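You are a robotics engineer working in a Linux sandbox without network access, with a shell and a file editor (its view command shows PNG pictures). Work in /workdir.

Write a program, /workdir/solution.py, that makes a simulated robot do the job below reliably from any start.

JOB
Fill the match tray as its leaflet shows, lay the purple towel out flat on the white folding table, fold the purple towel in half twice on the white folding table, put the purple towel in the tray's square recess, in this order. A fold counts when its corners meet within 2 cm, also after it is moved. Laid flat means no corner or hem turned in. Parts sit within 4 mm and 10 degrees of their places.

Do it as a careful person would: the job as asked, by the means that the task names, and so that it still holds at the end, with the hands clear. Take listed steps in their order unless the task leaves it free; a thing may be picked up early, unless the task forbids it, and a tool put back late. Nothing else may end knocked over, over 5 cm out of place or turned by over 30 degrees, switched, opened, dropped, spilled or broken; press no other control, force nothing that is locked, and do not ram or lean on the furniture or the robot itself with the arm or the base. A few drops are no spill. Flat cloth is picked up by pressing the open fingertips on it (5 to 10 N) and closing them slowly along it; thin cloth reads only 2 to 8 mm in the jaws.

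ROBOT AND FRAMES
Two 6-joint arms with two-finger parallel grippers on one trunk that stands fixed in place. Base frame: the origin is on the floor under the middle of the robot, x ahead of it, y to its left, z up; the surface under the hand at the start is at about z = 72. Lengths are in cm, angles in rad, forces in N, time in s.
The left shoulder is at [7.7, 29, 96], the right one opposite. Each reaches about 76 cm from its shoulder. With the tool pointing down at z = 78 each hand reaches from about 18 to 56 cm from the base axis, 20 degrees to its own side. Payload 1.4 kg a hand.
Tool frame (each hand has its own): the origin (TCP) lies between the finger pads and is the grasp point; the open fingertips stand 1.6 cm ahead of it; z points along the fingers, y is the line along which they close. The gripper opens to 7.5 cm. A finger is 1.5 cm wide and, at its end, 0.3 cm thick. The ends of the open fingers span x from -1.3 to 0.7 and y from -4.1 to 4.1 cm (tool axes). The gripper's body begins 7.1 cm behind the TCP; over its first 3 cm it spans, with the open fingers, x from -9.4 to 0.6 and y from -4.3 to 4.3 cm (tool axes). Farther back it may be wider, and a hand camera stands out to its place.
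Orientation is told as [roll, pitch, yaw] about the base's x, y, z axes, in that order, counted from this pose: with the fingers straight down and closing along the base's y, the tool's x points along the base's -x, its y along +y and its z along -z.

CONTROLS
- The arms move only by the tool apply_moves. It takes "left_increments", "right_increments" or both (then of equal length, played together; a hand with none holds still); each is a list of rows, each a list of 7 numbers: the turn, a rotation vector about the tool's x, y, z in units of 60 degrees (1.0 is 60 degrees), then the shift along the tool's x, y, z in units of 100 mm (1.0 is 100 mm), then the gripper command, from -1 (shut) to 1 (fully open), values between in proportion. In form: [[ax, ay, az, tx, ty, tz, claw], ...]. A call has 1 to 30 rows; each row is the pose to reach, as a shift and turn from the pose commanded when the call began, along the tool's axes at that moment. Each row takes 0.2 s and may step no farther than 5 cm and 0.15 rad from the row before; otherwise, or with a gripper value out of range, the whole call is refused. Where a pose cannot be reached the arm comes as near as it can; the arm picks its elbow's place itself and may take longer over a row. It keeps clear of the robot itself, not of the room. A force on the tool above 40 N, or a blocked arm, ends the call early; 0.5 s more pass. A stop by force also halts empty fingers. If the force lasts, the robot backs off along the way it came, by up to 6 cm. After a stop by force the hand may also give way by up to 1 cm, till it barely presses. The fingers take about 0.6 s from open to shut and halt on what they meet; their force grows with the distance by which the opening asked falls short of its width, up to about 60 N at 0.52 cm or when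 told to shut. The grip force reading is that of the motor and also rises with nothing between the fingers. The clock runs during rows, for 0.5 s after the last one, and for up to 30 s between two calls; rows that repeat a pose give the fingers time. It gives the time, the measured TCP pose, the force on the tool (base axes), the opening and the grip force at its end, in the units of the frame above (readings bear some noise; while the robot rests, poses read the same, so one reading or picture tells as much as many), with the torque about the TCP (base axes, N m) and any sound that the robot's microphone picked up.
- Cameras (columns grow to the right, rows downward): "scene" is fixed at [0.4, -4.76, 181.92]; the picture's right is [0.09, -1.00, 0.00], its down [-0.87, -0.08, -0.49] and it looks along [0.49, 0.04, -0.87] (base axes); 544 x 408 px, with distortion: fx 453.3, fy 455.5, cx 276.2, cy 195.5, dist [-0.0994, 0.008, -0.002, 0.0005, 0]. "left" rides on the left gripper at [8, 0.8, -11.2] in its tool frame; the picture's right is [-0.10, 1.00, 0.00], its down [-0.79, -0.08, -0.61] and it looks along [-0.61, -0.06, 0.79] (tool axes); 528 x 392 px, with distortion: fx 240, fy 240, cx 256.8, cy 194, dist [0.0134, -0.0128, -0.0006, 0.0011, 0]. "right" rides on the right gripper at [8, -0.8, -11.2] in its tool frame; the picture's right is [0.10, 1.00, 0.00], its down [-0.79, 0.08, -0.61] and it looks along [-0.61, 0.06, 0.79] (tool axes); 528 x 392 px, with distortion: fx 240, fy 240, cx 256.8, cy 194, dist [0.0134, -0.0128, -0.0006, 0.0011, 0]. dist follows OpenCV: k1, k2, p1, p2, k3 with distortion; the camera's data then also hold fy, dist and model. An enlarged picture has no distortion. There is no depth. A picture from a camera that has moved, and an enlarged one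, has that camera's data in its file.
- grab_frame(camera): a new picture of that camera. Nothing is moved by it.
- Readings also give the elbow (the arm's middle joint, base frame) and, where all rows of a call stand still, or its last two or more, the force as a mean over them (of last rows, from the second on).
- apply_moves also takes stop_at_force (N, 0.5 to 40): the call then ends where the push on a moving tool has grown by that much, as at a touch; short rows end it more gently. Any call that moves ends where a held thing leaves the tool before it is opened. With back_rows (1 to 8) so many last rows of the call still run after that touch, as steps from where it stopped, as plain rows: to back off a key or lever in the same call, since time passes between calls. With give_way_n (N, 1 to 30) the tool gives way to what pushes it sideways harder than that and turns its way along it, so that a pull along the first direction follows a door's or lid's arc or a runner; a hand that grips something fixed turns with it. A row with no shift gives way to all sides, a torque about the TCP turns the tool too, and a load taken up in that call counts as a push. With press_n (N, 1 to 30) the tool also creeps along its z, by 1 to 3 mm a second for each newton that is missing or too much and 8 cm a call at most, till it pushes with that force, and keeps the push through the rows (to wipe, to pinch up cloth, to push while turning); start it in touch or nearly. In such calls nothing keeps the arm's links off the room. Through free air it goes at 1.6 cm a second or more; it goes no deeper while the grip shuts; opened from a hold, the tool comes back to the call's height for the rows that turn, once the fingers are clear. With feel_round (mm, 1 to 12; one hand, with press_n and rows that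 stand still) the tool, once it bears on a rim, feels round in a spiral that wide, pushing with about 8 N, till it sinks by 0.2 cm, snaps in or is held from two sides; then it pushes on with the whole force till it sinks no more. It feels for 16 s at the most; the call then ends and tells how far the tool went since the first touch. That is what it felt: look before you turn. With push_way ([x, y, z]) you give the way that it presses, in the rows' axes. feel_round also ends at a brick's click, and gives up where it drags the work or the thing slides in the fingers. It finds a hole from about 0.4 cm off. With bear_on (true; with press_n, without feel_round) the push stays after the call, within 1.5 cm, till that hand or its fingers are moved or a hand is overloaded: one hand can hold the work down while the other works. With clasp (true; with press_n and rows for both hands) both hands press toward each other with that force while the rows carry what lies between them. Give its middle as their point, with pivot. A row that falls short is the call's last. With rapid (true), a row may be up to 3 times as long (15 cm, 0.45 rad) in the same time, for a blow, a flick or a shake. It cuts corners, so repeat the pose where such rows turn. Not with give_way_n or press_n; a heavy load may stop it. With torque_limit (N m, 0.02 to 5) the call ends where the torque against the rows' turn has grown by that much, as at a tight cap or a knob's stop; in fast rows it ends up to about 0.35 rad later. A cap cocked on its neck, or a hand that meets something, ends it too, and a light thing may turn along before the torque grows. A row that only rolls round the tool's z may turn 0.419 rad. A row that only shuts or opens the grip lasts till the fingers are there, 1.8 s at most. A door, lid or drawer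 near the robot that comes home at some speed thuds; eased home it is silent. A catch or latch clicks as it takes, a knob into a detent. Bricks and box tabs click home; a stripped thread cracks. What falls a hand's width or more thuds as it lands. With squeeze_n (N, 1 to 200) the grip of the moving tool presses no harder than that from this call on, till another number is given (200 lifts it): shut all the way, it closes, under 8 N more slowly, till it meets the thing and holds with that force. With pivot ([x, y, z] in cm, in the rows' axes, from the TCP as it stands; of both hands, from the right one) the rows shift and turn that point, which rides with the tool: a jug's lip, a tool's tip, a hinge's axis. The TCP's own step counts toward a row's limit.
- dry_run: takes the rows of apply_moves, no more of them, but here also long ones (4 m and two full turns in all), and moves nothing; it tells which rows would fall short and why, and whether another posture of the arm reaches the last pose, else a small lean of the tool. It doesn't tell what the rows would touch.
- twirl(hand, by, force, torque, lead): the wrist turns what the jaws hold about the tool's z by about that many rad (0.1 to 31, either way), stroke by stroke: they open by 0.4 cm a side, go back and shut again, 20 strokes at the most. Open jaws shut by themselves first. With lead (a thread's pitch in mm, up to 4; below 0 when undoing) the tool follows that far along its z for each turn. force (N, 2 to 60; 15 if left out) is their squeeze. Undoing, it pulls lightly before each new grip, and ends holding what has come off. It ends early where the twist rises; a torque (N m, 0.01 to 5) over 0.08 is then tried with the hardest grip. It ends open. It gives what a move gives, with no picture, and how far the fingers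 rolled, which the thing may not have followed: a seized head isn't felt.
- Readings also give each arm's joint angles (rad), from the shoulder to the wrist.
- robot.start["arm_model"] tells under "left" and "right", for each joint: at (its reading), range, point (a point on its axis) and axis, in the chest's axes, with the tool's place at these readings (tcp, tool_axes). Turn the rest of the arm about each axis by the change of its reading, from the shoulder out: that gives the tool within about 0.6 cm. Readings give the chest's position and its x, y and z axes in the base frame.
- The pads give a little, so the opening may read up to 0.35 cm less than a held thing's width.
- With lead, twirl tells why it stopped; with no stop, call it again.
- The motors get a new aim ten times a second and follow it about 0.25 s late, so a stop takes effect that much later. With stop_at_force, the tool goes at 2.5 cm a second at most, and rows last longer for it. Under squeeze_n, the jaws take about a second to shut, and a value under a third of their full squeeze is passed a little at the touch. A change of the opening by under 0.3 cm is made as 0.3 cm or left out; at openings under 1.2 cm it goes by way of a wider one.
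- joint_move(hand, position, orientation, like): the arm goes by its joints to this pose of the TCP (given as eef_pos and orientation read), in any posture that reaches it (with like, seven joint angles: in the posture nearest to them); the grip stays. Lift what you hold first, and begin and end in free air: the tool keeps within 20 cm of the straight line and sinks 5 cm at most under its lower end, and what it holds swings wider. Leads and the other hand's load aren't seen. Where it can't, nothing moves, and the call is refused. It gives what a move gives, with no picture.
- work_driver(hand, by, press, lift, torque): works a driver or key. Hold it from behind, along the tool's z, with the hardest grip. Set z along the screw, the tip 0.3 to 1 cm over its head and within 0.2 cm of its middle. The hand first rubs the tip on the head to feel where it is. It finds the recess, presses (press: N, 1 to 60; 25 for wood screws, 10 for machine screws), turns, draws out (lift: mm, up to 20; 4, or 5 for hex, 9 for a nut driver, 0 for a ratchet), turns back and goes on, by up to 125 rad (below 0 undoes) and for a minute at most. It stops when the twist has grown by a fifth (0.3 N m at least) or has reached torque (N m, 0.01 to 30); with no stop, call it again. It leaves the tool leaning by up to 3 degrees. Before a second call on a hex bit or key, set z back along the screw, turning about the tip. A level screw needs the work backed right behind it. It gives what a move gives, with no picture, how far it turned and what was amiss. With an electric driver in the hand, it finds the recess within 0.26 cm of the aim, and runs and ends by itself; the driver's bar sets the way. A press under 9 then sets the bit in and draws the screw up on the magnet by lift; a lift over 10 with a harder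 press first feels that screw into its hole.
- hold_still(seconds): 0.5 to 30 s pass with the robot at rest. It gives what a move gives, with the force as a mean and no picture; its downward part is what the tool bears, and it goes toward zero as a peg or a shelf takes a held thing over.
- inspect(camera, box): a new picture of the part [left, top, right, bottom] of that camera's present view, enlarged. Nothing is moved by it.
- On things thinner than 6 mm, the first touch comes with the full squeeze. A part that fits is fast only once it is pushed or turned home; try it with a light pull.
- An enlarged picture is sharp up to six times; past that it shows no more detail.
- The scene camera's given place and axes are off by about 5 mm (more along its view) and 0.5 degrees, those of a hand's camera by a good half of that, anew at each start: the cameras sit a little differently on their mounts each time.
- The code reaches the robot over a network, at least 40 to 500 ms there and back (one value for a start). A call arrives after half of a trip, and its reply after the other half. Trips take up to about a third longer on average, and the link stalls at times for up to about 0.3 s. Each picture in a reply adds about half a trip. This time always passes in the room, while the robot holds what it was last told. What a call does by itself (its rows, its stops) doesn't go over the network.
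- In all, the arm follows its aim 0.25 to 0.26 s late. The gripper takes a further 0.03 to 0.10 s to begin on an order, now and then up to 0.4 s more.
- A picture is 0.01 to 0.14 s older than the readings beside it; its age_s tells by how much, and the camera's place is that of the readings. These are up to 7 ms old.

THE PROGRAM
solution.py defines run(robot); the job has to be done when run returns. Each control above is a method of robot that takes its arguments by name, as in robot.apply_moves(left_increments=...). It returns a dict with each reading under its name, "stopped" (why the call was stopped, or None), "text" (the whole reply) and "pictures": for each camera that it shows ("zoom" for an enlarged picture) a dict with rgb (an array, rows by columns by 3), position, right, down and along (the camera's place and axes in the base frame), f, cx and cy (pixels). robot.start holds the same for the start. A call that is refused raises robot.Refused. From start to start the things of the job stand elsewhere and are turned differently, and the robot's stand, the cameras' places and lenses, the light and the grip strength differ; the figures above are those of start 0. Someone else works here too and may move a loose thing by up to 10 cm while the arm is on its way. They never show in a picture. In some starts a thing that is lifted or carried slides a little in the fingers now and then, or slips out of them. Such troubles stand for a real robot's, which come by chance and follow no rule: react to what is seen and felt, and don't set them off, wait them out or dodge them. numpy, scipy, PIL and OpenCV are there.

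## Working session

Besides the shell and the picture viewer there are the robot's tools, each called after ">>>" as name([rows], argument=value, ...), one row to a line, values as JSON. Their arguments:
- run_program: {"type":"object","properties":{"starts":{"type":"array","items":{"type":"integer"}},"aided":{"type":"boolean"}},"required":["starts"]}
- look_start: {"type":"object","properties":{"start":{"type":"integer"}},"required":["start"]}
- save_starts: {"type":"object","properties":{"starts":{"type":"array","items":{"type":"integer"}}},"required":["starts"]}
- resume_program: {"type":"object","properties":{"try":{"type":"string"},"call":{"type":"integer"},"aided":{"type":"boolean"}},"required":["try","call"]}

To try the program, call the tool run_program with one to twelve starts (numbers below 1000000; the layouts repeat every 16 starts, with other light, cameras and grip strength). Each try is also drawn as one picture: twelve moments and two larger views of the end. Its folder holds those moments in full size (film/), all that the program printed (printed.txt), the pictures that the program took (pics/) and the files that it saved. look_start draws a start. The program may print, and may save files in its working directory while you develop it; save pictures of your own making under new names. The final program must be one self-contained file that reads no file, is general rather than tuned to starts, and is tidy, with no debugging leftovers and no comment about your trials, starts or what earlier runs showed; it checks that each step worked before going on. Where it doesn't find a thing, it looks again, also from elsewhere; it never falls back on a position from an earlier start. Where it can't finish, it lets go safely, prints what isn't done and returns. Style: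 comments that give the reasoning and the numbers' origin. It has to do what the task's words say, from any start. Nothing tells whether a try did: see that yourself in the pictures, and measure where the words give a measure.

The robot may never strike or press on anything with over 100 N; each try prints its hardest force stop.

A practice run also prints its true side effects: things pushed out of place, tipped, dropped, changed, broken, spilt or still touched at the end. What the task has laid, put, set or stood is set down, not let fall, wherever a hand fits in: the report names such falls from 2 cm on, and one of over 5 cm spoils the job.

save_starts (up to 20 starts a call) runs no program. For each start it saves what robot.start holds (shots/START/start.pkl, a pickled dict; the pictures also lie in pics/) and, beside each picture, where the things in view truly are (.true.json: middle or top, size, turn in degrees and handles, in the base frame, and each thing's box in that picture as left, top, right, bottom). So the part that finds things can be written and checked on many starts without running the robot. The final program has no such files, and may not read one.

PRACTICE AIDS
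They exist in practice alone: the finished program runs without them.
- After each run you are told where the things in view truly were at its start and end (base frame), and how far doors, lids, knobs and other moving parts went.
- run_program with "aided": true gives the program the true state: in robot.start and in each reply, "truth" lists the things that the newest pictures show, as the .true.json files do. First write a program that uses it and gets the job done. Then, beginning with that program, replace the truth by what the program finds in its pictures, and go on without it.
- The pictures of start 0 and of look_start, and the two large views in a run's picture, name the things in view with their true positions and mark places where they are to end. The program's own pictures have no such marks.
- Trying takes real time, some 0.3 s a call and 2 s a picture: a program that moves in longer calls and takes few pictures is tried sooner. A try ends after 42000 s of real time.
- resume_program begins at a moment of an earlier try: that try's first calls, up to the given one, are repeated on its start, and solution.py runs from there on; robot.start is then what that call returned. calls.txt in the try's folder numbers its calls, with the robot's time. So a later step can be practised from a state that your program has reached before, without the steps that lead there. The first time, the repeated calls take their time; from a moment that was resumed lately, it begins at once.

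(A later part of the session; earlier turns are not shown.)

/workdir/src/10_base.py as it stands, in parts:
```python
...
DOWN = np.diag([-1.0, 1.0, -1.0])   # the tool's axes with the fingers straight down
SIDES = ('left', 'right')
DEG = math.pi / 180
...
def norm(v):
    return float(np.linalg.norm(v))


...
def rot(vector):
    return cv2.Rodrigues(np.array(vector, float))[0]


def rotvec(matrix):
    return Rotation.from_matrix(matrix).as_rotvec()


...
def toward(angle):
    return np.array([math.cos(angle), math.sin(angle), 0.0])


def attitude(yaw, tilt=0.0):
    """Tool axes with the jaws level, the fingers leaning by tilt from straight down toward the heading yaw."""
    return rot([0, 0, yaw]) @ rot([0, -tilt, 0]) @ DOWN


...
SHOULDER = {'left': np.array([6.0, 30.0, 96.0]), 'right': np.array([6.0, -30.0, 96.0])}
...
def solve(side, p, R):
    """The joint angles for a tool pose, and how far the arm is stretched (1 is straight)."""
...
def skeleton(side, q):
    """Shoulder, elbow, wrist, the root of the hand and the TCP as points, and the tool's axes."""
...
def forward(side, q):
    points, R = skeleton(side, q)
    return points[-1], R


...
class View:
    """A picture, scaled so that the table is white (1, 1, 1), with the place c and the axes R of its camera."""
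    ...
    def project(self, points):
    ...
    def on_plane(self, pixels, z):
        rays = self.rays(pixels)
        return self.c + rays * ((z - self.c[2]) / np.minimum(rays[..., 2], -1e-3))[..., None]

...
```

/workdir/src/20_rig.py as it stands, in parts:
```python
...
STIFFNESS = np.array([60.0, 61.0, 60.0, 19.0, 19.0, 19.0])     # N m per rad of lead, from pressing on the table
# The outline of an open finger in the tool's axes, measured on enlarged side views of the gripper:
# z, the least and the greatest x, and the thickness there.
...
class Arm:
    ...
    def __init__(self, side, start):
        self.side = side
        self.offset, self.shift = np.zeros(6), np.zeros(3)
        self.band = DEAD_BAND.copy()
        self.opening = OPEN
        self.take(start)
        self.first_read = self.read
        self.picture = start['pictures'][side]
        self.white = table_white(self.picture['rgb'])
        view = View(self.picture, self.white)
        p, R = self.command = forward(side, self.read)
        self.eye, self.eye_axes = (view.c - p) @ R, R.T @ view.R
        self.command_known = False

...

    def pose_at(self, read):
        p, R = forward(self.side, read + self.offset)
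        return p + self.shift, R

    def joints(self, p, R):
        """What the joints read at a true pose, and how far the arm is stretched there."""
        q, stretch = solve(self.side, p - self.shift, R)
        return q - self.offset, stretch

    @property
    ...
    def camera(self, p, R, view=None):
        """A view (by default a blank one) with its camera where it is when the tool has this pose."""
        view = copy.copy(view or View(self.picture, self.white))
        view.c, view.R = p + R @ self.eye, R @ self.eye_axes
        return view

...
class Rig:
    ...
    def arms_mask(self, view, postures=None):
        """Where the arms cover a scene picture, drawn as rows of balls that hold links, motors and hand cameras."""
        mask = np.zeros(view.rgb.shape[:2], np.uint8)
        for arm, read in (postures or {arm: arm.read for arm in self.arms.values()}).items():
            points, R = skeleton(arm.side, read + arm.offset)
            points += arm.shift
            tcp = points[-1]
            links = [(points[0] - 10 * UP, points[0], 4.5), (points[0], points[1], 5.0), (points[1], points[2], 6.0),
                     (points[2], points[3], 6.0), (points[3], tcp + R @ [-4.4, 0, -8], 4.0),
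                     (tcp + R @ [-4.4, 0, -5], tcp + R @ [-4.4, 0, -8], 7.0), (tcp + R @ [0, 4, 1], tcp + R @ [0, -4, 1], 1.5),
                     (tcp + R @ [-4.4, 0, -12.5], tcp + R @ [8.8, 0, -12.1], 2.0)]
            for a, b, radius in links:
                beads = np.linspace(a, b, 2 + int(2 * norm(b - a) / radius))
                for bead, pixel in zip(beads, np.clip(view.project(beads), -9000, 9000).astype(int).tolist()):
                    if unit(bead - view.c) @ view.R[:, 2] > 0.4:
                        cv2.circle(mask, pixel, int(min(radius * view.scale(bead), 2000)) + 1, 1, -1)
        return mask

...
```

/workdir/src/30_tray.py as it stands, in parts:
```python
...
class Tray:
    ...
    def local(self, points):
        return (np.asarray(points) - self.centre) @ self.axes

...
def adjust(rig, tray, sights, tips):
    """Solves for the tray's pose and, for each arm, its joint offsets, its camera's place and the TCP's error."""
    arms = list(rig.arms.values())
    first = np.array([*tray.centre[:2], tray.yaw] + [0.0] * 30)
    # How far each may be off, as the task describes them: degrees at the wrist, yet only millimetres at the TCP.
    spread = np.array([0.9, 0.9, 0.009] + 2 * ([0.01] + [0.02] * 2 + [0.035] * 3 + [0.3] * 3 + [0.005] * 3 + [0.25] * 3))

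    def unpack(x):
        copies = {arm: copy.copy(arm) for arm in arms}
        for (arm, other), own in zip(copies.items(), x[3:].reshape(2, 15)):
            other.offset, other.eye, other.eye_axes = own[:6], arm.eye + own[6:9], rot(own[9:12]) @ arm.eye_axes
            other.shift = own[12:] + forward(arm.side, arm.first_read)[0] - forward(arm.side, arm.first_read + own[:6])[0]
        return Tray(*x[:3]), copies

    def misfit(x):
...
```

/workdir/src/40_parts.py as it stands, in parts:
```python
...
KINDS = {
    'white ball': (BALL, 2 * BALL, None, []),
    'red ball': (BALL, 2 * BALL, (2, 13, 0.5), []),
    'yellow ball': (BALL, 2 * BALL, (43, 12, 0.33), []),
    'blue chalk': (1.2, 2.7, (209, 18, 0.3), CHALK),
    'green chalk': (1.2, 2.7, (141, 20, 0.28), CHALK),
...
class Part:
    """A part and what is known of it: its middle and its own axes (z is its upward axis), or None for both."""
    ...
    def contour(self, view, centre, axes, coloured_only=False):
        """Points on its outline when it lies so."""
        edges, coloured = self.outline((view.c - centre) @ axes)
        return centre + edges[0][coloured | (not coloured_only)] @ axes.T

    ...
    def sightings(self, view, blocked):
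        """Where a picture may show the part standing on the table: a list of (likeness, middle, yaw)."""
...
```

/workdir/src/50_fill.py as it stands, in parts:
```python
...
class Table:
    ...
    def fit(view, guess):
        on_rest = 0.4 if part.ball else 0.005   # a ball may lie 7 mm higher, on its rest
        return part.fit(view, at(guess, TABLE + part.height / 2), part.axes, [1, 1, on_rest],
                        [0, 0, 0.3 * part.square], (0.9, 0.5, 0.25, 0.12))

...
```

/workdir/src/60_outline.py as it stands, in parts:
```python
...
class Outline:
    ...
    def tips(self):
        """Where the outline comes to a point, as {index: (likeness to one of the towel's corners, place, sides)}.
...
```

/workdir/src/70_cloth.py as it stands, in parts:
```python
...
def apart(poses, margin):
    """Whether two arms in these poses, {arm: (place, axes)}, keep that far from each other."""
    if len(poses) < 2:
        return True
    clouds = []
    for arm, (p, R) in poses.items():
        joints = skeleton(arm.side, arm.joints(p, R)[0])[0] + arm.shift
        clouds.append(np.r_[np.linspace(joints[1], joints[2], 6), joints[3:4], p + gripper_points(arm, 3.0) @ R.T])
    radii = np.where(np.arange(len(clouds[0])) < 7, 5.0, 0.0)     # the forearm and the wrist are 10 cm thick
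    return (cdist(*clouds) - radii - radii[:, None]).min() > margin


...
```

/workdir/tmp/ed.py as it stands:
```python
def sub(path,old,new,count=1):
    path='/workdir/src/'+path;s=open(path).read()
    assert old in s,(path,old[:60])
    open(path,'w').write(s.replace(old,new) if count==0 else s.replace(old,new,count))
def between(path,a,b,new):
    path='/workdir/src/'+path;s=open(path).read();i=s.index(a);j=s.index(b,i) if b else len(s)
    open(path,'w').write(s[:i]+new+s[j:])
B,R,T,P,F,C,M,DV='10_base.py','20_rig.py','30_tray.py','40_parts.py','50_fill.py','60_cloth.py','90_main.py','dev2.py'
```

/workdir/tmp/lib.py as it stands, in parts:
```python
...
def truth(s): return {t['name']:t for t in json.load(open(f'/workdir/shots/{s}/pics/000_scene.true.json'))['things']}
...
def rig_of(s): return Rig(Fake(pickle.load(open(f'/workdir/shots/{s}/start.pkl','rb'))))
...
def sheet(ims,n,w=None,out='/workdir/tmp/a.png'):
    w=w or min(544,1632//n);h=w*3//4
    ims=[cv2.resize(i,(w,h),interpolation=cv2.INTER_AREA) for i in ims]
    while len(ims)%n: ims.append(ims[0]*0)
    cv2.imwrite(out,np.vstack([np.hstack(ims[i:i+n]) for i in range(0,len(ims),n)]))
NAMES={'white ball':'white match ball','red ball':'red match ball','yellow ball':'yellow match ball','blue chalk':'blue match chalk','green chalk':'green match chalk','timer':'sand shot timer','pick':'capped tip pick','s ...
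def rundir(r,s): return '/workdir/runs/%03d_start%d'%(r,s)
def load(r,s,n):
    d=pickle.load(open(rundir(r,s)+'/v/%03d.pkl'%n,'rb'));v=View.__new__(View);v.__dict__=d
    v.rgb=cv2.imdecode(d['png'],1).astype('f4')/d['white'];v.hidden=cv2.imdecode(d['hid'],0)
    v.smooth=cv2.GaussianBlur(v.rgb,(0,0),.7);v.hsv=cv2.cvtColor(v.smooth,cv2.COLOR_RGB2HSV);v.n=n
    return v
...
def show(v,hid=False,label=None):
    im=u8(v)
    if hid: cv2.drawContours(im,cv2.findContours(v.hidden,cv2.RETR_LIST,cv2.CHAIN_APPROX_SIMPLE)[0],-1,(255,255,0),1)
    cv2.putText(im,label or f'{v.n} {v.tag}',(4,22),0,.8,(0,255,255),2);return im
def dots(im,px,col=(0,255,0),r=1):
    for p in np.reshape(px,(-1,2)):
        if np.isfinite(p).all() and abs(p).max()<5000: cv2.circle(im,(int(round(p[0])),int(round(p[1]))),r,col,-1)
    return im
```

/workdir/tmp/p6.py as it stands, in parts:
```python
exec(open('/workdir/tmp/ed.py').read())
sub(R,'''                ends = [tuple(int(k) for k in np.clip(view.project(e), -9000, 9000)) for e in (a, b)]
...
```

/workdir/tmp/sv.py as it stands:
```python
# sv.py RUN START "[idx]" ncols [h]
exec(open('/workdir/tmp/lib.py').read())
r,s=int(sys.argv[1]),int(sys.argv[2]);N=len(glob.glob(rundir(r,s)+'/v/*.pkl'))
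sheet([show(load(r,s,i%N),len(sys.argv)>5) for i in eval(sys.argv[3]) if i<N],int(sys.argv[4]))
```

```bash
cd /workdir; cat > tmp/c5.py <<'E'
exec(open('tmp/lib.py').read())
A={**pickle.load(open('tmp/c4_a.pkl','rb')),**pickle.load(open('tmp/c4_b.pkl','rb'))}
B={**pickle.load(open('tmp/c1_a.pkl','rb')),**pickle.load(open('tmp/c1_b.pkl','rb'))}
blocks={}
for (r,s),d in A.items():
    for side in SIDES:
        b=blocks.setdefault((s,side),dict(rec=[],cal=[],tips=d['tips'].get(side),e0=d['eye0'][side]))
        own=[k for k in d['rec'] if k[1]==side]
        if not b['cal']: b['cal']=[k for k in own if k[0]=='tray']
        b['rec']+=[k for k in own if k[0]!='tray']
for s,d in B.items():
    blocks[s,'right']['rec']+=[k for k in d['rec'] if k[1]=='right' and k[3] not in('carry_part','calibrate')]
GN=['pitch','roll','tscale','sag1','sag2','sag3','m1','m2','m3','touch']
def tcp(side,x,g,read):
    P,R=skeleton(side,read);out=toward(read[0]);l=np.array([(P[1]-P[0])@out,(P[2]-P[1])@out,(P[3]+8*R[:,2]-P[2])@out])/25
    q=read+x[:6]+np.array([g[2]*read[0],g[6]+g[3]*(1.5*l[0]+l[1]+.6*l[2]-1.5),g[7]+g[4]*(l[1]+.6*l[2]-1),g[8]+g[5]*l[2],0,0])
    p,R=forward(side,q);Bm=rot([g[1]*(1 if side=='left' else -1)+x[15],g[0]+x[16],0])
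    return SHOULDER[side]+Bm@(p-SHOULDER[side])+x[6:9],Bm@R
def res(side,b,x,g,rec):
    e0=b['e0'];eye=e0[0]+x[9:12];ea=rot(x[12:15])@e0[1];r=[]
    for k in rec:
        p,Rt=tcp(side,x,g,k[4]);c=p+Rt@eye;R=Rt@ea
        if k[0]=='tray':
            sight=(k[7]-k[5])@k[6];far=max(1,(norm(sight)/30)**2)
            r+=[(c+R@sight-k[7])/(0.12+0.002*norm(sight)*far),rotvec(k[6]@R.T)/(0.0045*far)]
        elif k[0]=='ray':
            d=R.T@(k[6]-c);r.append((d[:2]/d[2]-k[5][:2]/k[5][2])*d[2]/0.12)
        else: r.append([((p+Rt@k[5])[2]-72-g[9]*10)/.2])
    if b['tips']:
        K,dist,ap,px=b['tips'];q=(ap-eye)@ea;r.append((q[:,:2]/q[:,2:]*K[0,0]+K[:2,2]-px).ravel()/(K[0,0]/q[0,2])/.015)
    e=np.concatenate(r);return e/(1+(e/3)**2)**.25
SP=np.r_[[.02]*3,[.04]*3,[3]*3,[.3]*3,[.005]*3,[.002]*2]
def solve_all(gs):
    g=np.zeros(10);X={k:np.zeros(17) for k in blocks}
    for it in range(5):
        H=np.diag(1/gs**2);gr=g/gs**2;keep={};cost=0
        for k,b in blocks.items():
            rec=b['cal']+b['rec']
            f=lambda z: np.r_[z[:17]/SP,res(k[1],b,z[:17],z[17:],rec)]
            z=np.r_[X[k],g];r=f(z);J=np.array([(f(z+1e-5*e)-r)/1e-5 for e in np.eye(27)]).T;cost+=r@r
            Hx=np.linalg.inv(J[:,:17].T@J[:,:17]);C=J[:,:17].T@J[:,17:];bx=J[:,:17].T@r
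            H=H+J[:,17:].T@J[:,17:]-C.T@Hx@C;gr=gr+J[:,17:].T@r-C.T@Hx@bx;keep[k]=Hx,C,bx
        dg=-np.linalg.solve(H,gr);g=g+dg
        for k,(Hx,C,bx) in keep.items(): X[k]=X[k]-Hx@(bx+C@dg)
    return g,X,cost,np.sqrt(np.diag(np.linalg.inv(H)))
if __name__=='__main__':
  for use in (['m1','m2','m3','touch'],['pitch','m1','m2','m3','touch'],['pitch','tscale','m1','m2','m3','touch'],GN):
    g,X,cost,sd=solve_all(np.array([.05 if n in use else 1e-6 for n in GN]))
    print('%.0f'%cost,{n:'%.2f(%.2f)'%(v/DEG,e/DEG) for n,v,e in zip(GN,g,sd) if n in use})
  pickle.dump((g,X),open('tmp/c5.pkl','wb'))
  for side in SIDES:
    ks=[k for k in X if k[1]==side];M=np.array([X[k] for k in ks]);print(side,'off sd',M[:,:6].std(0)/DEG,'mean',M[:,:6].mean(0)/DEG,'shift',M[:,6:9].mean(0),M[:,6:9].std(0))
    sg=1 if side=='left' else -1
    for name,q in [('first',None)]+[(str(p),solve(side,np.array(p,float)*[1,sg,1],attitude(0,10*DEG))[0]) for p in ((30,15,95),(35,20,78),(45,10,78),(45,30,78),(35,0,78),(35,30,90))]:
        E=np.array([tcp(side,X[k],g,qq:=blocks[k]['e0'][2] if q is None else q)[0]-forward(side,qq)[0] for k in ks]);print('   ',name,E.mean(0),E.std(0))
E
time python3 tmp/c5.py
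```

```text
2680 {'m1': '-0.14(0.24)', 'm2': '1.48(0.31)', 'm3': '-1.12(0.47)', 'touch': '2.09(0.31)'}
2514 {'pitch': '-1.40(0.08)', 'm1': '1.24(0.25)', 'm2': '0.39(0.31)', 'm3': '-0.58(0.47)', 'touch': '1.68(0.30)'}
2471 {'pitch': '-1.12(0.09)', 'tscale': '-0.53(0.07)', 'm1': '1.18(0.25)', 'm2': '-0.04(0.32)', 'm3': '-0.32(0.47)', 'touch': '1.57(0.30)'}
2458 {'pitch': '-1.05(0.10)', 'roll': '0.05(0.06)', 'tscale': '-0.54(0.08)', 'sag1': '0.04(0.06)', 'sag2': '-0.02(0.26)', 'sag3': '0.92(0.32)', 'm1': '1.01(0.30)', 'm2': '-0.05(0.34)', 'm3': '-0.41(0.48)', 'touch': '1.50(0.31)'}
left off sd [0.45 0.28 0.57 1.84 1.27 1.87] mean [-0.29  0.01 -0.13 -0.31 -0.18 -0.06] shift [-0.38  0.34 -0.06] [1.12 0.37 0.21]
    first [-0.1   0.09 -0.09] [0.4  0.79 0.15]
    (30, 15, 95) [-0.09  0.12  0.02] [0.36 0.78 0.25]
    (35, 20, 78) [-0.01  0.22  0.04] [0.33 0.65 0.21]
    (45, 10, 78) [-0.04  0.25 -0.02] [0.29 0.77 0.27]
    (45, 30, 78) [0.01 0.1  0.08] [0.38 0.35 0.25]
    (35, 0, 78) [ 0.03  0.34 -0.17] [0.37 1.05 0.26]
    (35, 30, 90) [-0.01  0.14  0.1 ] [0.35 0.33 0.24]
right off sd [0.36 0.19 0.31 1.44 1.08 2.06] mean [0.08 0.01 0.13 0.29 0.21 0.65] shift [-0.02 -0.07  0.08] [0.65 0.21 0.16]
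    first [-0.02  0.    0.04] [0.16 0.28 0.09]
    (30, 15, 95) [-0.01 -0.08  0.03] [0.15 0.34 0.16]
    (35, 20, 78) [-0.04 -0.14  0.09] [0.08 0.22 0.14]
    (45, 10, 78) [ 0.01 -0.26  0.  ] [0.12 0.32 0.15]
    (45, 30, 78) [-0.06  0.08  0.11] [0.08 0.06 0.14]
    (35, 0, 78) [ 0.19 -0.42 -0.14] [0.26 0.48 0.15]
    (35, 30, 90) [-0.05  0.07  0.12] [0.06 0.07 0.15]
real	0m36.349s
user	0m35.921s
sys	0m0.058s
```

```bash
cd /workdir; cat > tmp/c6.py <<'E'
exec(open('tmp/c5.py').read().split("if __name__")[0])
g,X,cost,sd=solve_all(np.array([.05 if n in ['pitch','m1','m2','m3','touch'] else 1e-6 for n in GN]))
ks=[k for k in X if k[1]=='right' and k[0] in B];out=[]
for x,y,z,t in itertools.product(range(25,56,5),range(-40,-9,5),range(76,106,6),(-10,0,10,25)):
    q,st=solve('right',np.array([x,y,z],float),attitude(0,t*DEG))
    if st<1:
        E=np.array([tcp('right',X[k],g,q)[0]-forward('right',q)[0] for k in ks]);out.append((norm(E.std(0)),(x,y,z,t),E.mean(0),E.std(0)))
for o in sorted(out,key=lambda o:o[0])[:12]: print(o)
print(np.array([X[k][:6]/DEG for k in ks]).std(0),np.array([X[k][15:]/DEG for k in ks]).std(0),np.array([X[k][9:15] for k in ks]).std(0))
E
python3 tmp/c6.py
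```

```text
(0.08828498813903861, (40, -30, 94, 0), array([0.  , 0.08, 0.08]), array([0.04, 0.05, 0.06]))
(0.09014349968996697, (40, -30, 100, 0), array([0.05, 0.08, 0.09]), array([0.05, 0.05, 0.06]))
(0.09286437956254273, (45, -30, 94, 0), array([0.03, 0.07, 0.1 ]), array([0.04, 0.05, 0.07]))
(0.09323399863795277, (40, -30, 88, 0), array([-0.04,  0.08,  0.1 ]), array([0.05, 0.05, 0.06]))
(0.09526278474771148, (35, -30, 94, 0), array([-0.02,  0.1 ,  0.07]), array([0.04, 0.05, 0.07]))
(0.09578916353474926, (35, -30, 100, 0), array([0.03, 0.1 , 0.07]), array([0.04, 0.05, 0.07]))
(0.09584759714900937, (45, -30, 88, 0), array([-0.01,  0.07,  0.1 ]), array([0.05, 0.05, 0.06]))
(0.09838269914014416, (45, -30, 100, 0), array([0.09, 0.06, 0.11]), array([0.06, 0.05, 0.06]))
(0.10073696545394809, (35, -30, 88, 0), array([-0.06,  0.1 ,  0.09]), array([0.06, 0.05, 0.06]))
(0.10329525548027613, (40, -30, 82, 0), array([-0.07,  0.08,  0.12]), array([0.07, 0.05, 0.06]))
(0.10427668473490026, (45, -30, 82, 0), array([-0.04,  0.07,  0.12]), array([0.07, 0.05, 0.06]))
(0.10954686512278872, (50, -30, 88, 0), array([0.04, 0.05, 0.11]), array([0.05, 0.07, 0.07]))
[0.31 0.19 0.26 1.47 1.17 1.95] [0.03 0.04] [0.25 0.15 0.32 0.   0.   0.  ]
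```

```bash
cd /workdir; grep -n "skeleton\|\.shift\|first_read\|\.offset" src/[1-8]0*.py; python3 - <<'E'
exec(open('tmp/ed.py').read());C='70_cloth.py'
sub(R,'''# The outline of an open finger''','''# Against its readings each arm's mount is pitched up, and its joints sag by as much. The readings are true at one
# pose, with the fingers down and this far from the shoulder. All three were measured with pictures and touches.
MOUNT, SAG, TRUE_AT = rot([0, -1.4 * DEG, 0]), np.array([0, 1.25, 0.4, -0.4, 0, 0]) * DEG, np.array([34.0, 0.0, -2.0])
# The outline of an open finger''')
sub(R,'''        self.offset, self.shift = np.zeros(6), np.zeros(3)
''','''        self.trim(SAG, 0.0)
''')
sub(R,'''        self.first_read = self.read
''','')
sub(R,'''    def pose_at(self, read):
        p, R = forward(self.side, read + self.offset)
        return p + self.shift, R

    def joints(self, p, R):
        """What the joints read at a true pose, and how far the arm is stretched there."""
        q, stretch = solve(self.side, p - self.shift, R)
        return q - self.offset, stretch
''','''    def trim(self, offset, error):
        """Sets the joints' offsets, and the shift that leaves only this error where the readings are true."""
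        home = SHOULDER[self.side] + TRUE_AT
        self.offset = offset
        self.shift = home + error - MOUNT @ forward(self.side, solve(self.side, home, DOWN)[0] + offset)[0]

    def skeleton(self, read):
        points, R = skeleton(self.side, read + self.offset)
        return points @ MOUNT.T + self.shift, MOUNT @ R

    def pose_at(self, read):
        points, R = self.skeleton(read)
        return points[-1], R

    def joints(self, p, R):
        """What the joints read at a true pose, and how far the arm is stretched there."""
        q, stretch = solve(self.side, (p - self.shift) @ MOUNT, MOUNT.T @ R)
        return q - self.offset, stretch
''')
sub(R,'''            points, R = skeleton(arm.side, read + arm.offset)
            points += arm.shift
''','''            points, R = arm.skeleton(read)
''')
sub(C,"joints = skeleton(arm.side, arm.joints(p, R)[0])[0] + arm.shift","joints = arm.skeleton(arm.joints(p, R)[0])[0]")
sub(T,'''    # How far each may be off, as the task describes them: degrees at the wrist, yet only millimetres at the TCP.
    spread = np.array([0.9, 0.9, 0.009] + 2 * ([0.01] + [0.02] * 2 + [0.035] * 3 + [0.3] * 3 + [0.005] * 3 + [0.25] * 3))
''','''    # How far each may be off, as the task describes them: degrees at the wrist, yet only millimetres at the TCP.
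    spread = np.array([0.9, 0.9, 0.009] + 2 * ([0.007] * 3 + [0.032] * 3 + [0.3] * 3 + [0.005] * 3 + [0.1] * 3))
''')
sub(T,'''            other.offset, other.eye, other.eye_axes = own[:6], arm.eye + own[6:9], rot(own[9:12]) @ arm.eye_axes
            other.shift = own[12:] + forward(arm.side, arm.first_read)[0] - forward(arm.side, arm.first_read + own[:6])[0]
''','''            other.eye, other.eye_axes = arm.eye + own[6:9], rot(own[9:12]) @ arm.eye_axes
            other.trim(SAG + own[:6], own[12:])
''')
E
cat > tmp/c7.py <<'E'
exec(open('tmp/c5.py').read().split("GN=")[0])
rng=np.random.default_rng(0);allt={'left':[],'right':[]};allr=[]
for s in sorted({k[0] for k in blocks}):
    rig=rig_of(s);tr=truth(s)['wooden match tray'];T=Tray(*tr['centre'][:2],(tr['yaw']+90)*DEG);sights=[];tips={}
    for side,arm in rig.arms.items():
        b=blocks[s,side]
        sights+=[(arm,k[4],T.local(k[5]),T.axes.T@k[6]) for k in b['cal']]
        v=View(arm.picture,arm.white);v.K,v.dist=b['tips'][:2];v.f=v.K[0,0];tips[arm]=(arm.camera(np.zeros(3),np.eye(3),v),*b['tips'][2:])
    t=adjust(rig,Tray(*(T.centre[:2]+rng.normal(0,.8,2)),T.yaw+rng.normal(0,.008)),sights,tips)
    line='%2d tray %s %.2f'%(s,t.centre[:2]-T.centre[:2],(t.yaw-T.yaw)/DEG)
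    for side,arm in rig.arms.items():
        z=[];ry=[]
        for k in blocks[s,side]['rec']:
            p,R=arm.pose_at(k[4])
            if k[0]=='touch': z.append((p+R@k[5])[2]-72)
            if k[0]=='ray':
                c=p+R@arm.eye;d=R@arm.eye_axes@k[5];ry.append((c+d*(k[6][2]-c[2])/d[2]-k[6])[:2])
        if z: line+=' | %s touch %.2f+-%.2f'%(side[0],np.mean(z),np.std(z));allt[side]+=[np.mean(z)]
        if ry: line+=' | ray %s +- %s'%(np.mean(ry,0),np.std(ry,0));allr+=ry
    print(line)
print({k:(np.mean(v),np.std(v)) for k,v in allt.items()},np.mean(allr,0),np.std(allr,0))
E
python3 tmp/c7.py
```

```text
src/10_base.py:102:def skeleton(side, q):
src/10_base.py:113:    points, R = skeleton(side, q)
src/20_rig.py:27:        self.offset, self.shift = np.zeros(6), np.zeros(3)
src/20_rig.py:31:        self.first_read = self.read
src/20_rig.py:47:        p, R = forward(self.side, read + self.offset)
src/20_rig.py:48:        return p + self.shift, R
src/20_rig.py:52:        q, stretch = solve(self.side, p - self.shift, R)
src/20_rig.py:53:        return q - self.offset, stretch
src/20_rig.py:244:            points, R = skeleton(arm.side, read + arm.offset)
src/20_rig.py:245:            points += arm.shift
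src/30_tray.py:322:            other.offset, other.eye, other.eye_axes = own[:6], arm.eye + own[6:9], rot(own[9:12]) @ arm.eye_axes
src/30_tray.py:323:            other.shift = own[12:] + forward(arm.side, arm.first_read)[0] - forward(arm.side, arm.first_read + own[:6])[0]
src/30_tray.py:347:        arm.offset, arm.shift, arm.eye, arm.eye_axes = other.offset, other.shift, other.eye, other.eye_axes
src/70_cloth.py:96:        joints = skeleton(arm.side, arm.joints(p, R)[0])[0] + arm.shift
 0 tray [-0.03 -0.06] 0.10 | l touch 0.42+-0.15 | r touch 0.30+-0.14 | ray [0.03 0.08] +- [0.03 0.08]
 1 tray [-0.01 -0.09] 0.32 | l touch 0.22+-0.03 | r touch 0.28+-0.21 | ray [-0.19  0.04] +- [0.05 0.08]
 3 tray [-0.03 -0.11] 0.05 | l touch 0.44+-0.17 | ray [-0.17 -0.1 ] +- [0.11 0.13]
 4 tray [-0.05 -0.09] 0.09 | ray [-0.36 -0.04] +- [0.13 0.1 ]
 5 tray [-0.09 -0.15] -0.23 | l touch 0.29+-0.09 | r touch 0.34+-0.05
 6 tray [-0.05 -0.1 ] 0.00 | l touch 0.47+-0.18 | r touch 0.06+-0.18 | ray [-0.28 -0.13] +- [0.07 0.11]
 7 tray [ 0.   -0.15] -0.19 | l touch 0.16+-0.07 | r touch 0.40+-0.25
 8 tray [ 0.16 -0.22] 0.34 | l touch 0.17+-0.06 | r touch 0.24+-0.13 | ray [-0.2   0.06] +- [0.21 0.18]
 9 tray [ 0.03 -0.02] -0.52 | l touch 0.32+-0.19
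10 tray [ 0.02 -0.07] -0.16 | ray [-0.19  0.01] +- [0.07 0.16]
11 tray [-0.13 -0.03] 0.03 | l touch 0.39+-0.06 | r touch 0.05+-0.09 | ray [-0.21 -0.09] +- [0.08 0.16]
12 tray [ 0.   -0.13] 0.40 | ray [-0.14 -0.03] +- [0.14 0.09]
13 tray [-0.02 -0.05] 0.18 | ray [-0.16 -0.01] +- [0.05 0.17]
14 tray [0.01 0.02] -0.06 | ray [0.13 0.04] +- [0.07 0.05]
15 tray [-0.02 -0.1 ] 0.15 | ray [-0.03  0.04] +- [0.07 0.09]
{'left': (np.float64(0.32003905524628784), np.float64(0.10962792592628605)), 'right': (np.float64(0.23874481778572312), np.float64(0.12555884950937765))} [-0.15 -0.02] [0.16 0.14]
```

```bash
cd /workdir; grep -h STOPPED runs/01[013]*/dev.txt | cut -d']' -f2- | cut -c1-60 | sort | uniq -c; grep -l "left the tool" runs/01*/dev.txt; sed -n '/plan timer/,/take_part/p' runs/013_start0/dev.txt | cut -c1-150 | head -20; python3 tmp/sv.py 13 0 "[35,36,50,51,67,68]" 3
```

```text
      1  STOPPED stopped in row 14 (right hand): the held thing left
      1  STOPPED stopped in row 4 (left hand): the held thing left t
      1  STOPPED stopped in row 5 (right hand): the held thing left 
      1  STOPPED stopped in row 8 (right hand): the held thing left 
runs/011_start11/dev.txt
runs/011_start5/dev.txt
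runs/011_start6/dev.txt
[ 207.4 1225 p35] plan timer cost 1.817 right take yaw/tilt 45.0 22.0 seat put 44.728 22.0
[ 215.8 1266 p36]    pfit timer q 0.803 d [0.02 0.02 0.  ]
[ 215.8 1269 p37]    pfit timer q 0.145 d [-0.14 -0.5  -0.  ]
[ 215.8 1269 p37] close_look False None vs truth None
[ 215.8 1269 p37] take_part None gap 4.04
[ 330.3 1761 p50] plan timer cost 1.208 right take yaw/tilt 45.0 22.0 seat put 44.728 22.0
[ 342.7 1816 p51]    pfit timer q 0.171 d [ 0.21 -0.8  -0.  ]
[ 342.7 1819 p52]    pfit timer q 0.132 d [-0.22  0.42 -0.  ]
[ 342.7 1819 p52] close_look False None vs truth None
[ 342.7 1819 p52] take_part None gap 4.02
[ 461.9 2295 p67] plan timer cost 1.205 right take yaw/tilt 45.0 22.0 seat put 44.728 22.0
[ 471.4 2327 p68]    pfit timer q 0.605 d [-0.06 -0.03  0.  ]
[ 471.4 2331 p69]    pfit timer q 0.316 d [-0.   -0.01  0.01]
[ 471.4 2331 p69] close_look True [45.74 13.29 74.51] vs truth [0.74 1.49 0.01]
[ 480.5 2367 p69] take_part [1.22 0.   2.5 ] gap 2.23
```

View /workdir/tmp/a.png

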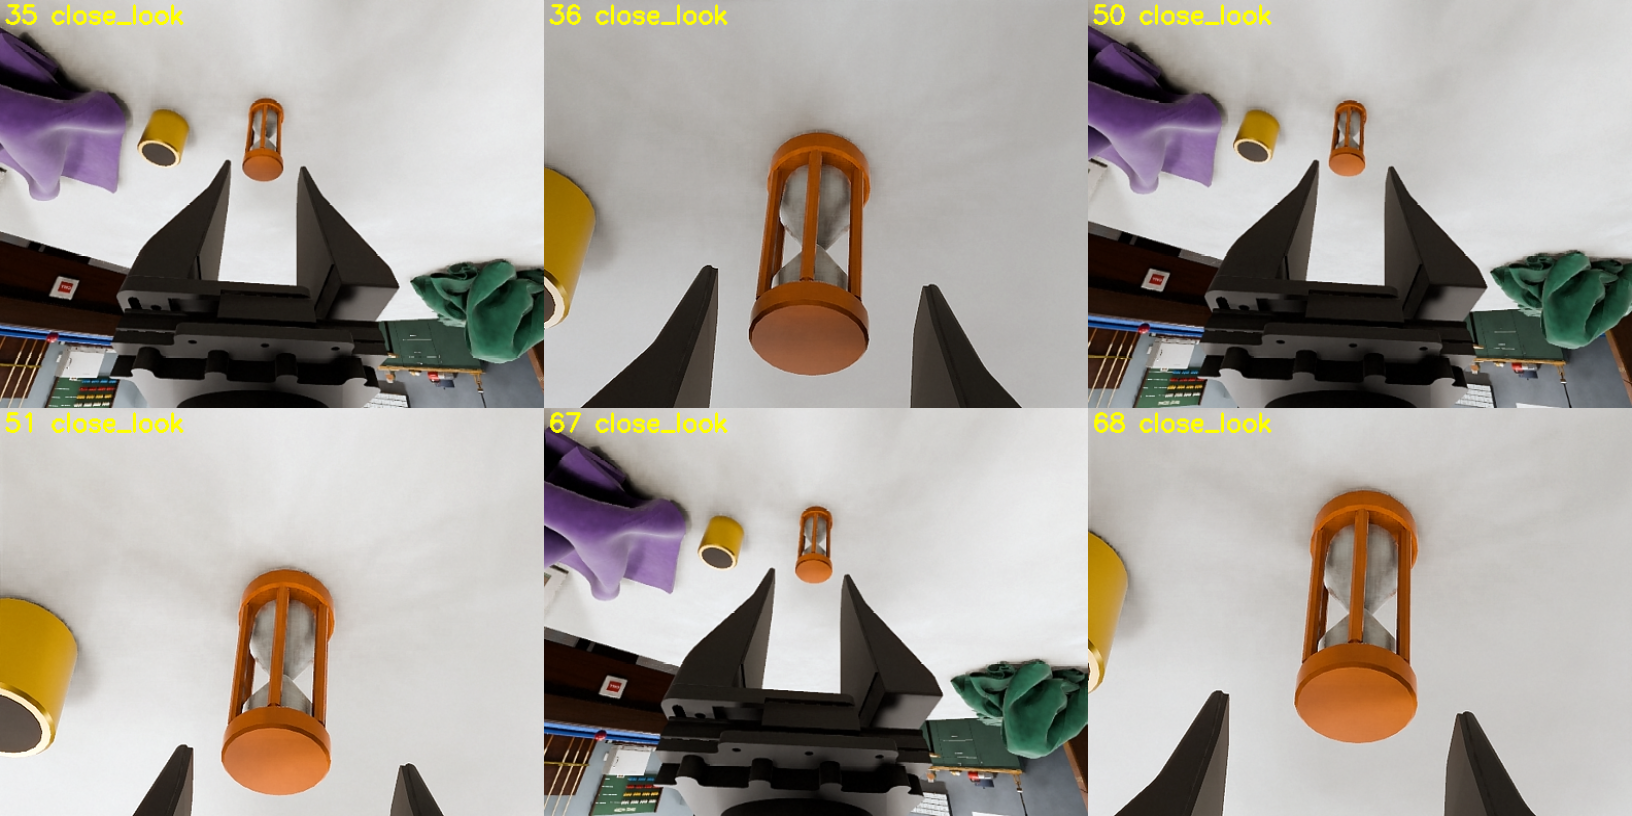

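```bash
cd /workdir; for s in 5 6 11; do grep -B2 "STOPPED.*left the tool" runs/011_start$s/dev.txt | cut -c1-260; echo; done; python3 - <<'E'
exec(open('tmp/lib.py').read())
p=Part('timer')
for n in 36,51,68:
    v=load(13,0,n);g=v.on_plane(v.size/2,74.5)
    top=v.project(np.array([45.7,13.2,77]));print(n,v.hsv[int(top[1]),int(top[0])])
    for z in .005,.3:
        c,a,q=p.fit(v,g,np.eye(3),[1,1,z],[0,0,0],(0.9,0.5,0.25,0.12));print('  ',z,c,q,v.on_plane(v.project(c),74.5))
E
```

```text
[1434.4 6138 p217] found_by right [52.26 -5.45 72.  ] [0.53 0.77 0.  ] to true [-0.39 -0.12  1.2 ]
[1441.0 6217 p217] pinch [('left', (-49, 10), 'gap', 0.41, 'tip', array([51.86, 18.82, 72.06]), 'off', array([ 0.16,  0.17, -0.24]), 'F', array([ 2.92, -0.6 ,  6.06])), ('right', (41, 18), 'gap', 0.3, 'tip', array([51.61, -3.17, 72.53]), 'off', array([ 0.33, -
[1442.7 6247 p217] STOPPED stopped in row 5 (right hand): the held thing left the tool; the commanded pose is now the measured one

[ 808.3 2686 p151] pinch [('left', (8, 10), 'gap', 0.42, 'tip', array([40.55, 39.56, 72.03]), 'off', array([-0.27,  0.23, -0.27]), 'F', array([0.24, 0.96, 6.23])), ('right', (-260, 25), 'gap', 0.25, 'tip', array([26.97, 22.03, 72.76]), 'off', array([-0.13,  0.
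[ 810.0 2719 p151] follow 4 [('l', array([40.78, 39.39, 76.22]), 'off', array([ 0.08, -0.05, -0.03]), 0.41), ('r', array([27.15, 22.15, 76.82]), 'off', array([-0.03,  0.2 ,  0.57]), 0.24)]
[ 813.6 2770 p151] STOPPED stopped in row 14 (right hand): the held thing left the tool; the commanded pose is now the measured one
--
[1177.8 5564 p198] found_by left [37.18 35.27 72.  ] [-0.69  0.61  0.  ] to true [3.81 2.61 1.2 ]
[1184.5 5614 p198] pinch [('left', (65, 10), 'gap', 0.0, 'tip', array([38.29, 34.98, 72.44]), 'off', array([-0.29,  0.07,  0.14]), 'F', array([-2.05,  0.56, 10.32]))]
[1185.9 5625 p198] STOPPED stopped in row 4 (left hand): the held thing left the tool; the commanded pose is now the measured one

[1402.2 5041 p225] pinch [('left', (-115, 18), 'gap', 0.35, 'tip', array([30.03, 28.39, 72.27]), 'off', array([-1.  ,  0.29, -0.03]), 'F', array([-2.34,  2.04, 10.98])), ('right', (-238, 37), 'gap', 0.24, 'tip', array([27.04, 12.41, 72.6 ]), 'off', array([-0.1
[1404.0 5078 p225] follow 4 [('l', array([30.59, 28.42, 76.43]), 'off', array([0.37, 0.09, 0.14]), 0.34), ('r', array([27.47, 12.74, 76.7 ]), 'off', array([0.22, 0.34, 0.42]), 0.24)]
[1406.8 5132 p225] STOPPED stopped in row 8 (right hand): the held thing left the tool; the commanded pose is now the measured one

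36 [24.62  0.93  0.55]
   0.005 [45.21 12.36 74.5 ] 0.13157894736842105 [45.21 12.36 74.5 ]
   0.3 [45.74 13.16 73.6 ] 0.15789473684210525 [45.18 12.54 74.5 ]
51 [24.28  0.72  0.96]
   0.005 [43.96 11.67 74.5 ] 0.11842105263157894 [43.96 11.67 74.5 ]
   0.3 [45.84 13.34 72.37] 0.18421052631578946 [44.54 11.95 74.5 ]
68 [25.53  0.82  0.84]
   0.005 [45.73 13.28 74.51] 0.2894736842105263 [45.74 13.29 74.5 ]
   0.3 [45.44 12.96 75.07] 0.5526315789473685 [45.81 13.4  74.5 ]
```

```bash
cd /workdir; cat > tmp/f1.py <<'E'
exec(open('tmp/lib.py').read())
ims=[]
for s in eval(sys.argv[1]):
  N=len(glob.glob(rundir(13,s)+'/v/*.pkl'));tags=[pickle.load(open(rundir(13,s)+'/v/%03d.pkl'%n,'rb')) for n in range(N)]
  line=''
  for n in range(1,N):
    if tags[n]['tag']=='close_look' and tags[n]['f']>300:
        v=load(13,s,n);w=load(13,s,n-1);mid=v.on_plane(v.size/2,74.)
        nm=min(KINDS,key=lambda k:norm(np.array(v.truth.get(NAMES[k],{'centre':[0,0,0]})['centre'])-mid));p=Part(nm);t=v.truth[NAMES[nm]]
        if p.ball: continue
        L=sorted(p.sightings(w,w.hidden),key=lambda k:norm(k[1]-mid));c=L[0][1];ax=rot([0,0,L[0][2]]);line+=' | %s %.2f'%(nm[:6],L[0][0])
        for z in .005,.25:
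            c1,a1,q1=p.fit(w,c,ax,[1,1,z],[0,0,.3*p.square],(0.9,0.5,0.25,0.12))
            c2,a2,q2=p.fit(v,c1,ax,[1,1,z],[0,0,.3*p.square],(0.9,0.5,0.25,0.12))
            line+=' %.2f/%.2f'%(q1,q2)
        line+=' dz%+.1f'%(c2[2]-72-p.height/2)
        if q2<.5: ims.append(dots(show(v,label=f'{s} {n} {q2:.2f}'),v.project(p.contour(v,c2,a2))))
  print(s,line)
if ims: sheet(ims,4)
E
python3 tmp/f1.py "[0,1,3,4,6,8,10,11,12,13,14,15]"
```

```text
0  | blue c 0.96 1.00/0.57 1.00/0.92 dz+0.4 | green  0.97 0.78/0.55 1.00/0.92 dz+0.7 | timer 0.98 0.80/0.12 0.78/0.18 dz-0.9 | timer 0.97 0.66/0.39 0.78/0.54 dz+0.4 | timer 0.93 0.61/0.29 0.79/0.54 dz+0.6 | pick 0.90 0.62/0.68 0.77/0.63 dz-0.3 | shaper 0.92 0.94/0.55 0.95/0.71 dz+0.2
1  | blue c 0.96 0.98/0.63 0.91/0.91 dz+0.4 | green  0.89 1.00/0.85 1.00/0.88 dz+0.1 | timer 0.96 0.79/0.58 0.79/0.58 dz-0.1 | pick 0.90 0.66/0.64 0.77/0.63 dz-0.5 | shaper 0.97 0.92/0.85 0.92/0.82 dz-0.0
3  | blue c 0.94 0.74/0.76 0.74/0.91 dz+0.2 | blue c 0.92 1.00/0.82 1.00/0.86 dz+0.2 | green  0.90 0.74/0.78 0.82/0.78 dz+0.0 | timer 0.88 0.49/0.39 0.68/0.64 dz-0.4 | timer 0.98 0.78/0.59 0.83/0.61 dz-0.1 | pick 0.94 0.57/0.53 0.66/0.54 dz+0.0 | shaper 0.96 0.82/0.89 0.89/0.89 dz-0.0
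4  | blue c 0.96 0.92/0.55 0.98/0.86 dz+0.5 | green  0.93 0.97/0.71 1.00/0.78 dz+0.4 | timer 0.98 0.75/0.58 0.79/0.57 dz+0.0 | pick 0.91 0.49/0.57 0.64/0.66 dz-0.3 | shaper 0.97 0.81/0.92 0.89/0.90 dz-0.1
6  | blue c 0.97 0.94/0.74 0.94/0.86 dz+0.3 | green  0.89 1.00/0.72 1.00/0.91 dz+0.1 | timer 0.96 0.82/0.64 0.82/0.64 dz+0.0 | pick 0.88 0.62/0.61 0.82/0.61 dz-0.5 | shaper 0.96 0.92/0.58 0.92/0.77 dz+0.2
8  | blue c 0.90 0.91/0.66 0.89/0.73 dz-0.2 | green  0.94 0.93/0.46 0.92/0.59 dz+0.3 | green  0.88 0.57/0.28 0.94/0.65 dz+1.6 | shaper 0.46 0.16/0.00 0.19/0.00 dz-0.6 | shaper 0.02 0.08/0.00 0.08/0.00 dz-0.3 | green  0.86 0.57/0.29 1.00/0.65 dz+1.7 | shaper 0.46 0.15/0.00 0.18/0.00 dz-0.8
10  | blue c 0.93 0.99/0.66 0.99/0.73 dz+0.1 | green  0.95 0.82/0.88 0.83/0.88 dz+0.1 | timer 0.98 0.80/0.62 0.78/0.68 dz-0.1 | pick 0.89 0.51/0.60 0.67/0.62 dz-0.3 | shaper 0.94 0.89/0.85 0.90/0.87 dz+0.1
11  | blue c 0.95 0.78/0.43 0.81/0.75 dz+0.5 | green  0.94 0.98/0.82 0.98/0.82 dz+0.2 | timer 0.92 0.76/0.58 0.78/0.59 dz+0.1 | pick 0.93 0.48/0.66 0.63/0.66 dz-0.3 | shaper 0.94 0.92/0.89 0.90/0.89 dz+0.0
12  | blue c 0.90 0.94/0.77 0.92/0.77 dz+0.0 | green  0.89 0.80/0.83 0.83/0.92 dz-0.1 | timer 0.95 0.61/0.55 0.79/0.63 dz-0.2 | pick 0.86 0.56/0.57 0.63/0.62 dz-0.4 | pick 0.88 0.67/0.50 0.70/0.57 dz-0.5 | shaper 0.97 0.48/0.65 0.92/0.73 dz-0.2
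13  | blue c 0.94 1.00/0.72 1.00/0.82 dz+0.1 | green  0.90 1.00/0.75 1.00/0.82 dz+0.1 | timer 0.98 0.78/0.64 0.79/0.64 dz+0.1 | pick 0.84 0.47/0.61 0.54/0.66 dz-0.4 | shaper 0.95 0.79/0.82 0.76/0.82 dz+0.0
14  | blue c 0.94 0.91/0.65 0.97/0.85 dz+0.3 | green  0.90 1.00/0.72 0.98/0.77 dz+0.1 | timer 0.96 0.75/0.64 0.74/0.61 dz-0.1 | pick 0.91 0.71/0.63 0.70/0.57 dz-0.0 | shaper 0.63 0.63/0.56 0.73/0.50 dz-0.8
15  | blue c 0.94 0.97/0.78 0.97/0.75 dz+0.2 | green  0.95 0.72/0.49 0.83/0.77 dz+0.6 | timer 0.98 0.78/0.51 0.78/0.57 dz+0.1 | pick 0.94 0.89/0.63 0.89/0.67 dz+0.1 | shaper 0.97 0.90/0.69 0.90/0.76 dz+0.1
```

View /workdir/tmp/a.png

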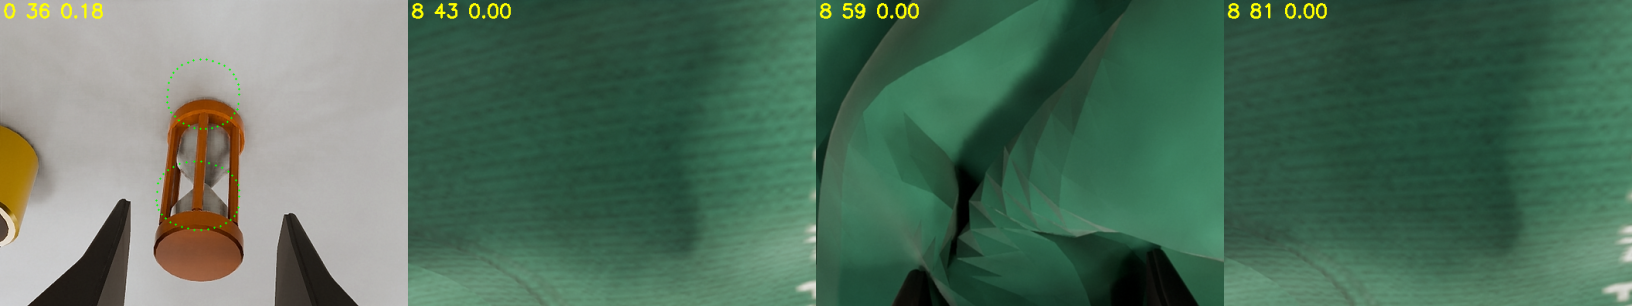

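```bash
cd /workdir; python3 - <<'E'
exec(open('tmp/lib.py').read())
for n in 34,35,36,37,49,50,51,66,67,68:
    v=load(13,0,n);print(n,v.tag,v.time,v.truth['sand shot timer']['centre'],v.arms['right']['read'])
E
grep -n "" runs/013_start0/calls.txt | awk '$0 ~ /2[01][0-9]\.[0-9]/' | cut -c1-200 | head -20
```

```text
34 carry_part 207.4 [45.0, 11.8, 74.5] [ 0.03  0.88  1.25  0.98 -0.09  1.65]
35 close_look 215.8 [45.0, 11.8, 74.5] [0.84 1.24 0.63 0.88 0.02 0.1 ]
36 close_look 215.8 [45.0, 11.8, 74.5] [0.84 1.24 0.63 0.88 0.02 0.1 ]
37 overview 225.3 [45.0, 11.8, 74.5] [-1.27 -0.04  1.87  1.08  0.04 -0.  ]
49 views_of 330.3 [45.0, 11.8, 74.5] [-1.27 -0.04  1.87  1.07  0.04 -0.  ]
50 close_look 342.7 [45.0, 11.8, 74.5] [0.84 1.08 0.89 0.74 0.02 0.1 ]
51 close_look 342.7 [45.0, 11.8, 74.5] [0.84 1.08 0.89 0.74 0.02 0.1 ]
66 overview 461.9 [45.0, 11.8, 74.5] [-1.27 -0.03  1.86  1.08  0.04 -0.  ]
67 close_look 471.4 [45.0, 11.8, 74.5] [0.83 1.09 0.86 0.75 0.02 0.08]
68 close_look 471.4 [45.0, 11.8, 74.5] [0.83 1.09 0.86 0.75 0.02 0.08]
108:108 200.8 s apply_moves
109:109 203.1 s apply_moves
110:110 204.4 s apply_moves
111:111 205.7 s apply_moves
112:112 207.4 s apply_moves
113:113 207.8 s inspect
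114:114 212.3 s apply_moves
115:115 215.8 s apply_moves
116:116 216.1 s grab_frame
117:117 216.7 s inspect
```

```bash
cd /workdir; ls runs/013_start0/pics | sed -n '1,8p'; ls runs/013_start0/pics | wc -l; python3 - <<'E'
import json,glob
fs=sorted(f for f in glob.glob('/workdir/runs/013_start0/pics/*.json') if 'true' not in f)
for f in fs[36:44]:
    j=json.load(open(f));print(f[-16:],j.get('position'),j.get('along'),j.get('age_s'))
print(j.keys())
E
```

```text
000_left.json
000_left.png
000_right.json
000_right.png
000_scene.json
000_scene.png
001_scene.json
001_scene.png
172
cs/128_zoom.json [54.93, -18.73, 90.19] [-0.067, -0.5652, -0.8222] 0.035
cs/138_zoom.json [52.58, -16.85, 90.77] [0.053, -0.6817, -0.7296] 0.02
s/142_right.json [36.34, 4.35, 86.56] [0.5747, 0.6579, -0.4866] 0.023
cs/143_zoom.json [36.15, 4.13, 86.23] [0.5699, 0.6523, -0.4997] 0.03
s/147_scene.json [0.4, -4.76, 181.92] [0.4854, 0.0437, -0.8732] 0.03
cs/148_zoom.json [0.4, -4.76, 181.92] [0.4854, 0.0437, -0.8732] 0.044
s/151_right.json [22.4, -12.0, 104.04] [0.4105, 0.5012, -0.7618] 0.018
cs/157_left.json [23.07, 6.61, 102.62] [0.327, -0.6399, -0.6954] 0.02
dict_keys(['position', 'right', 'down', 'along', 'f', 'cx', 'cy', 'fy', 'dist', 'model', 'age_s'])
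```

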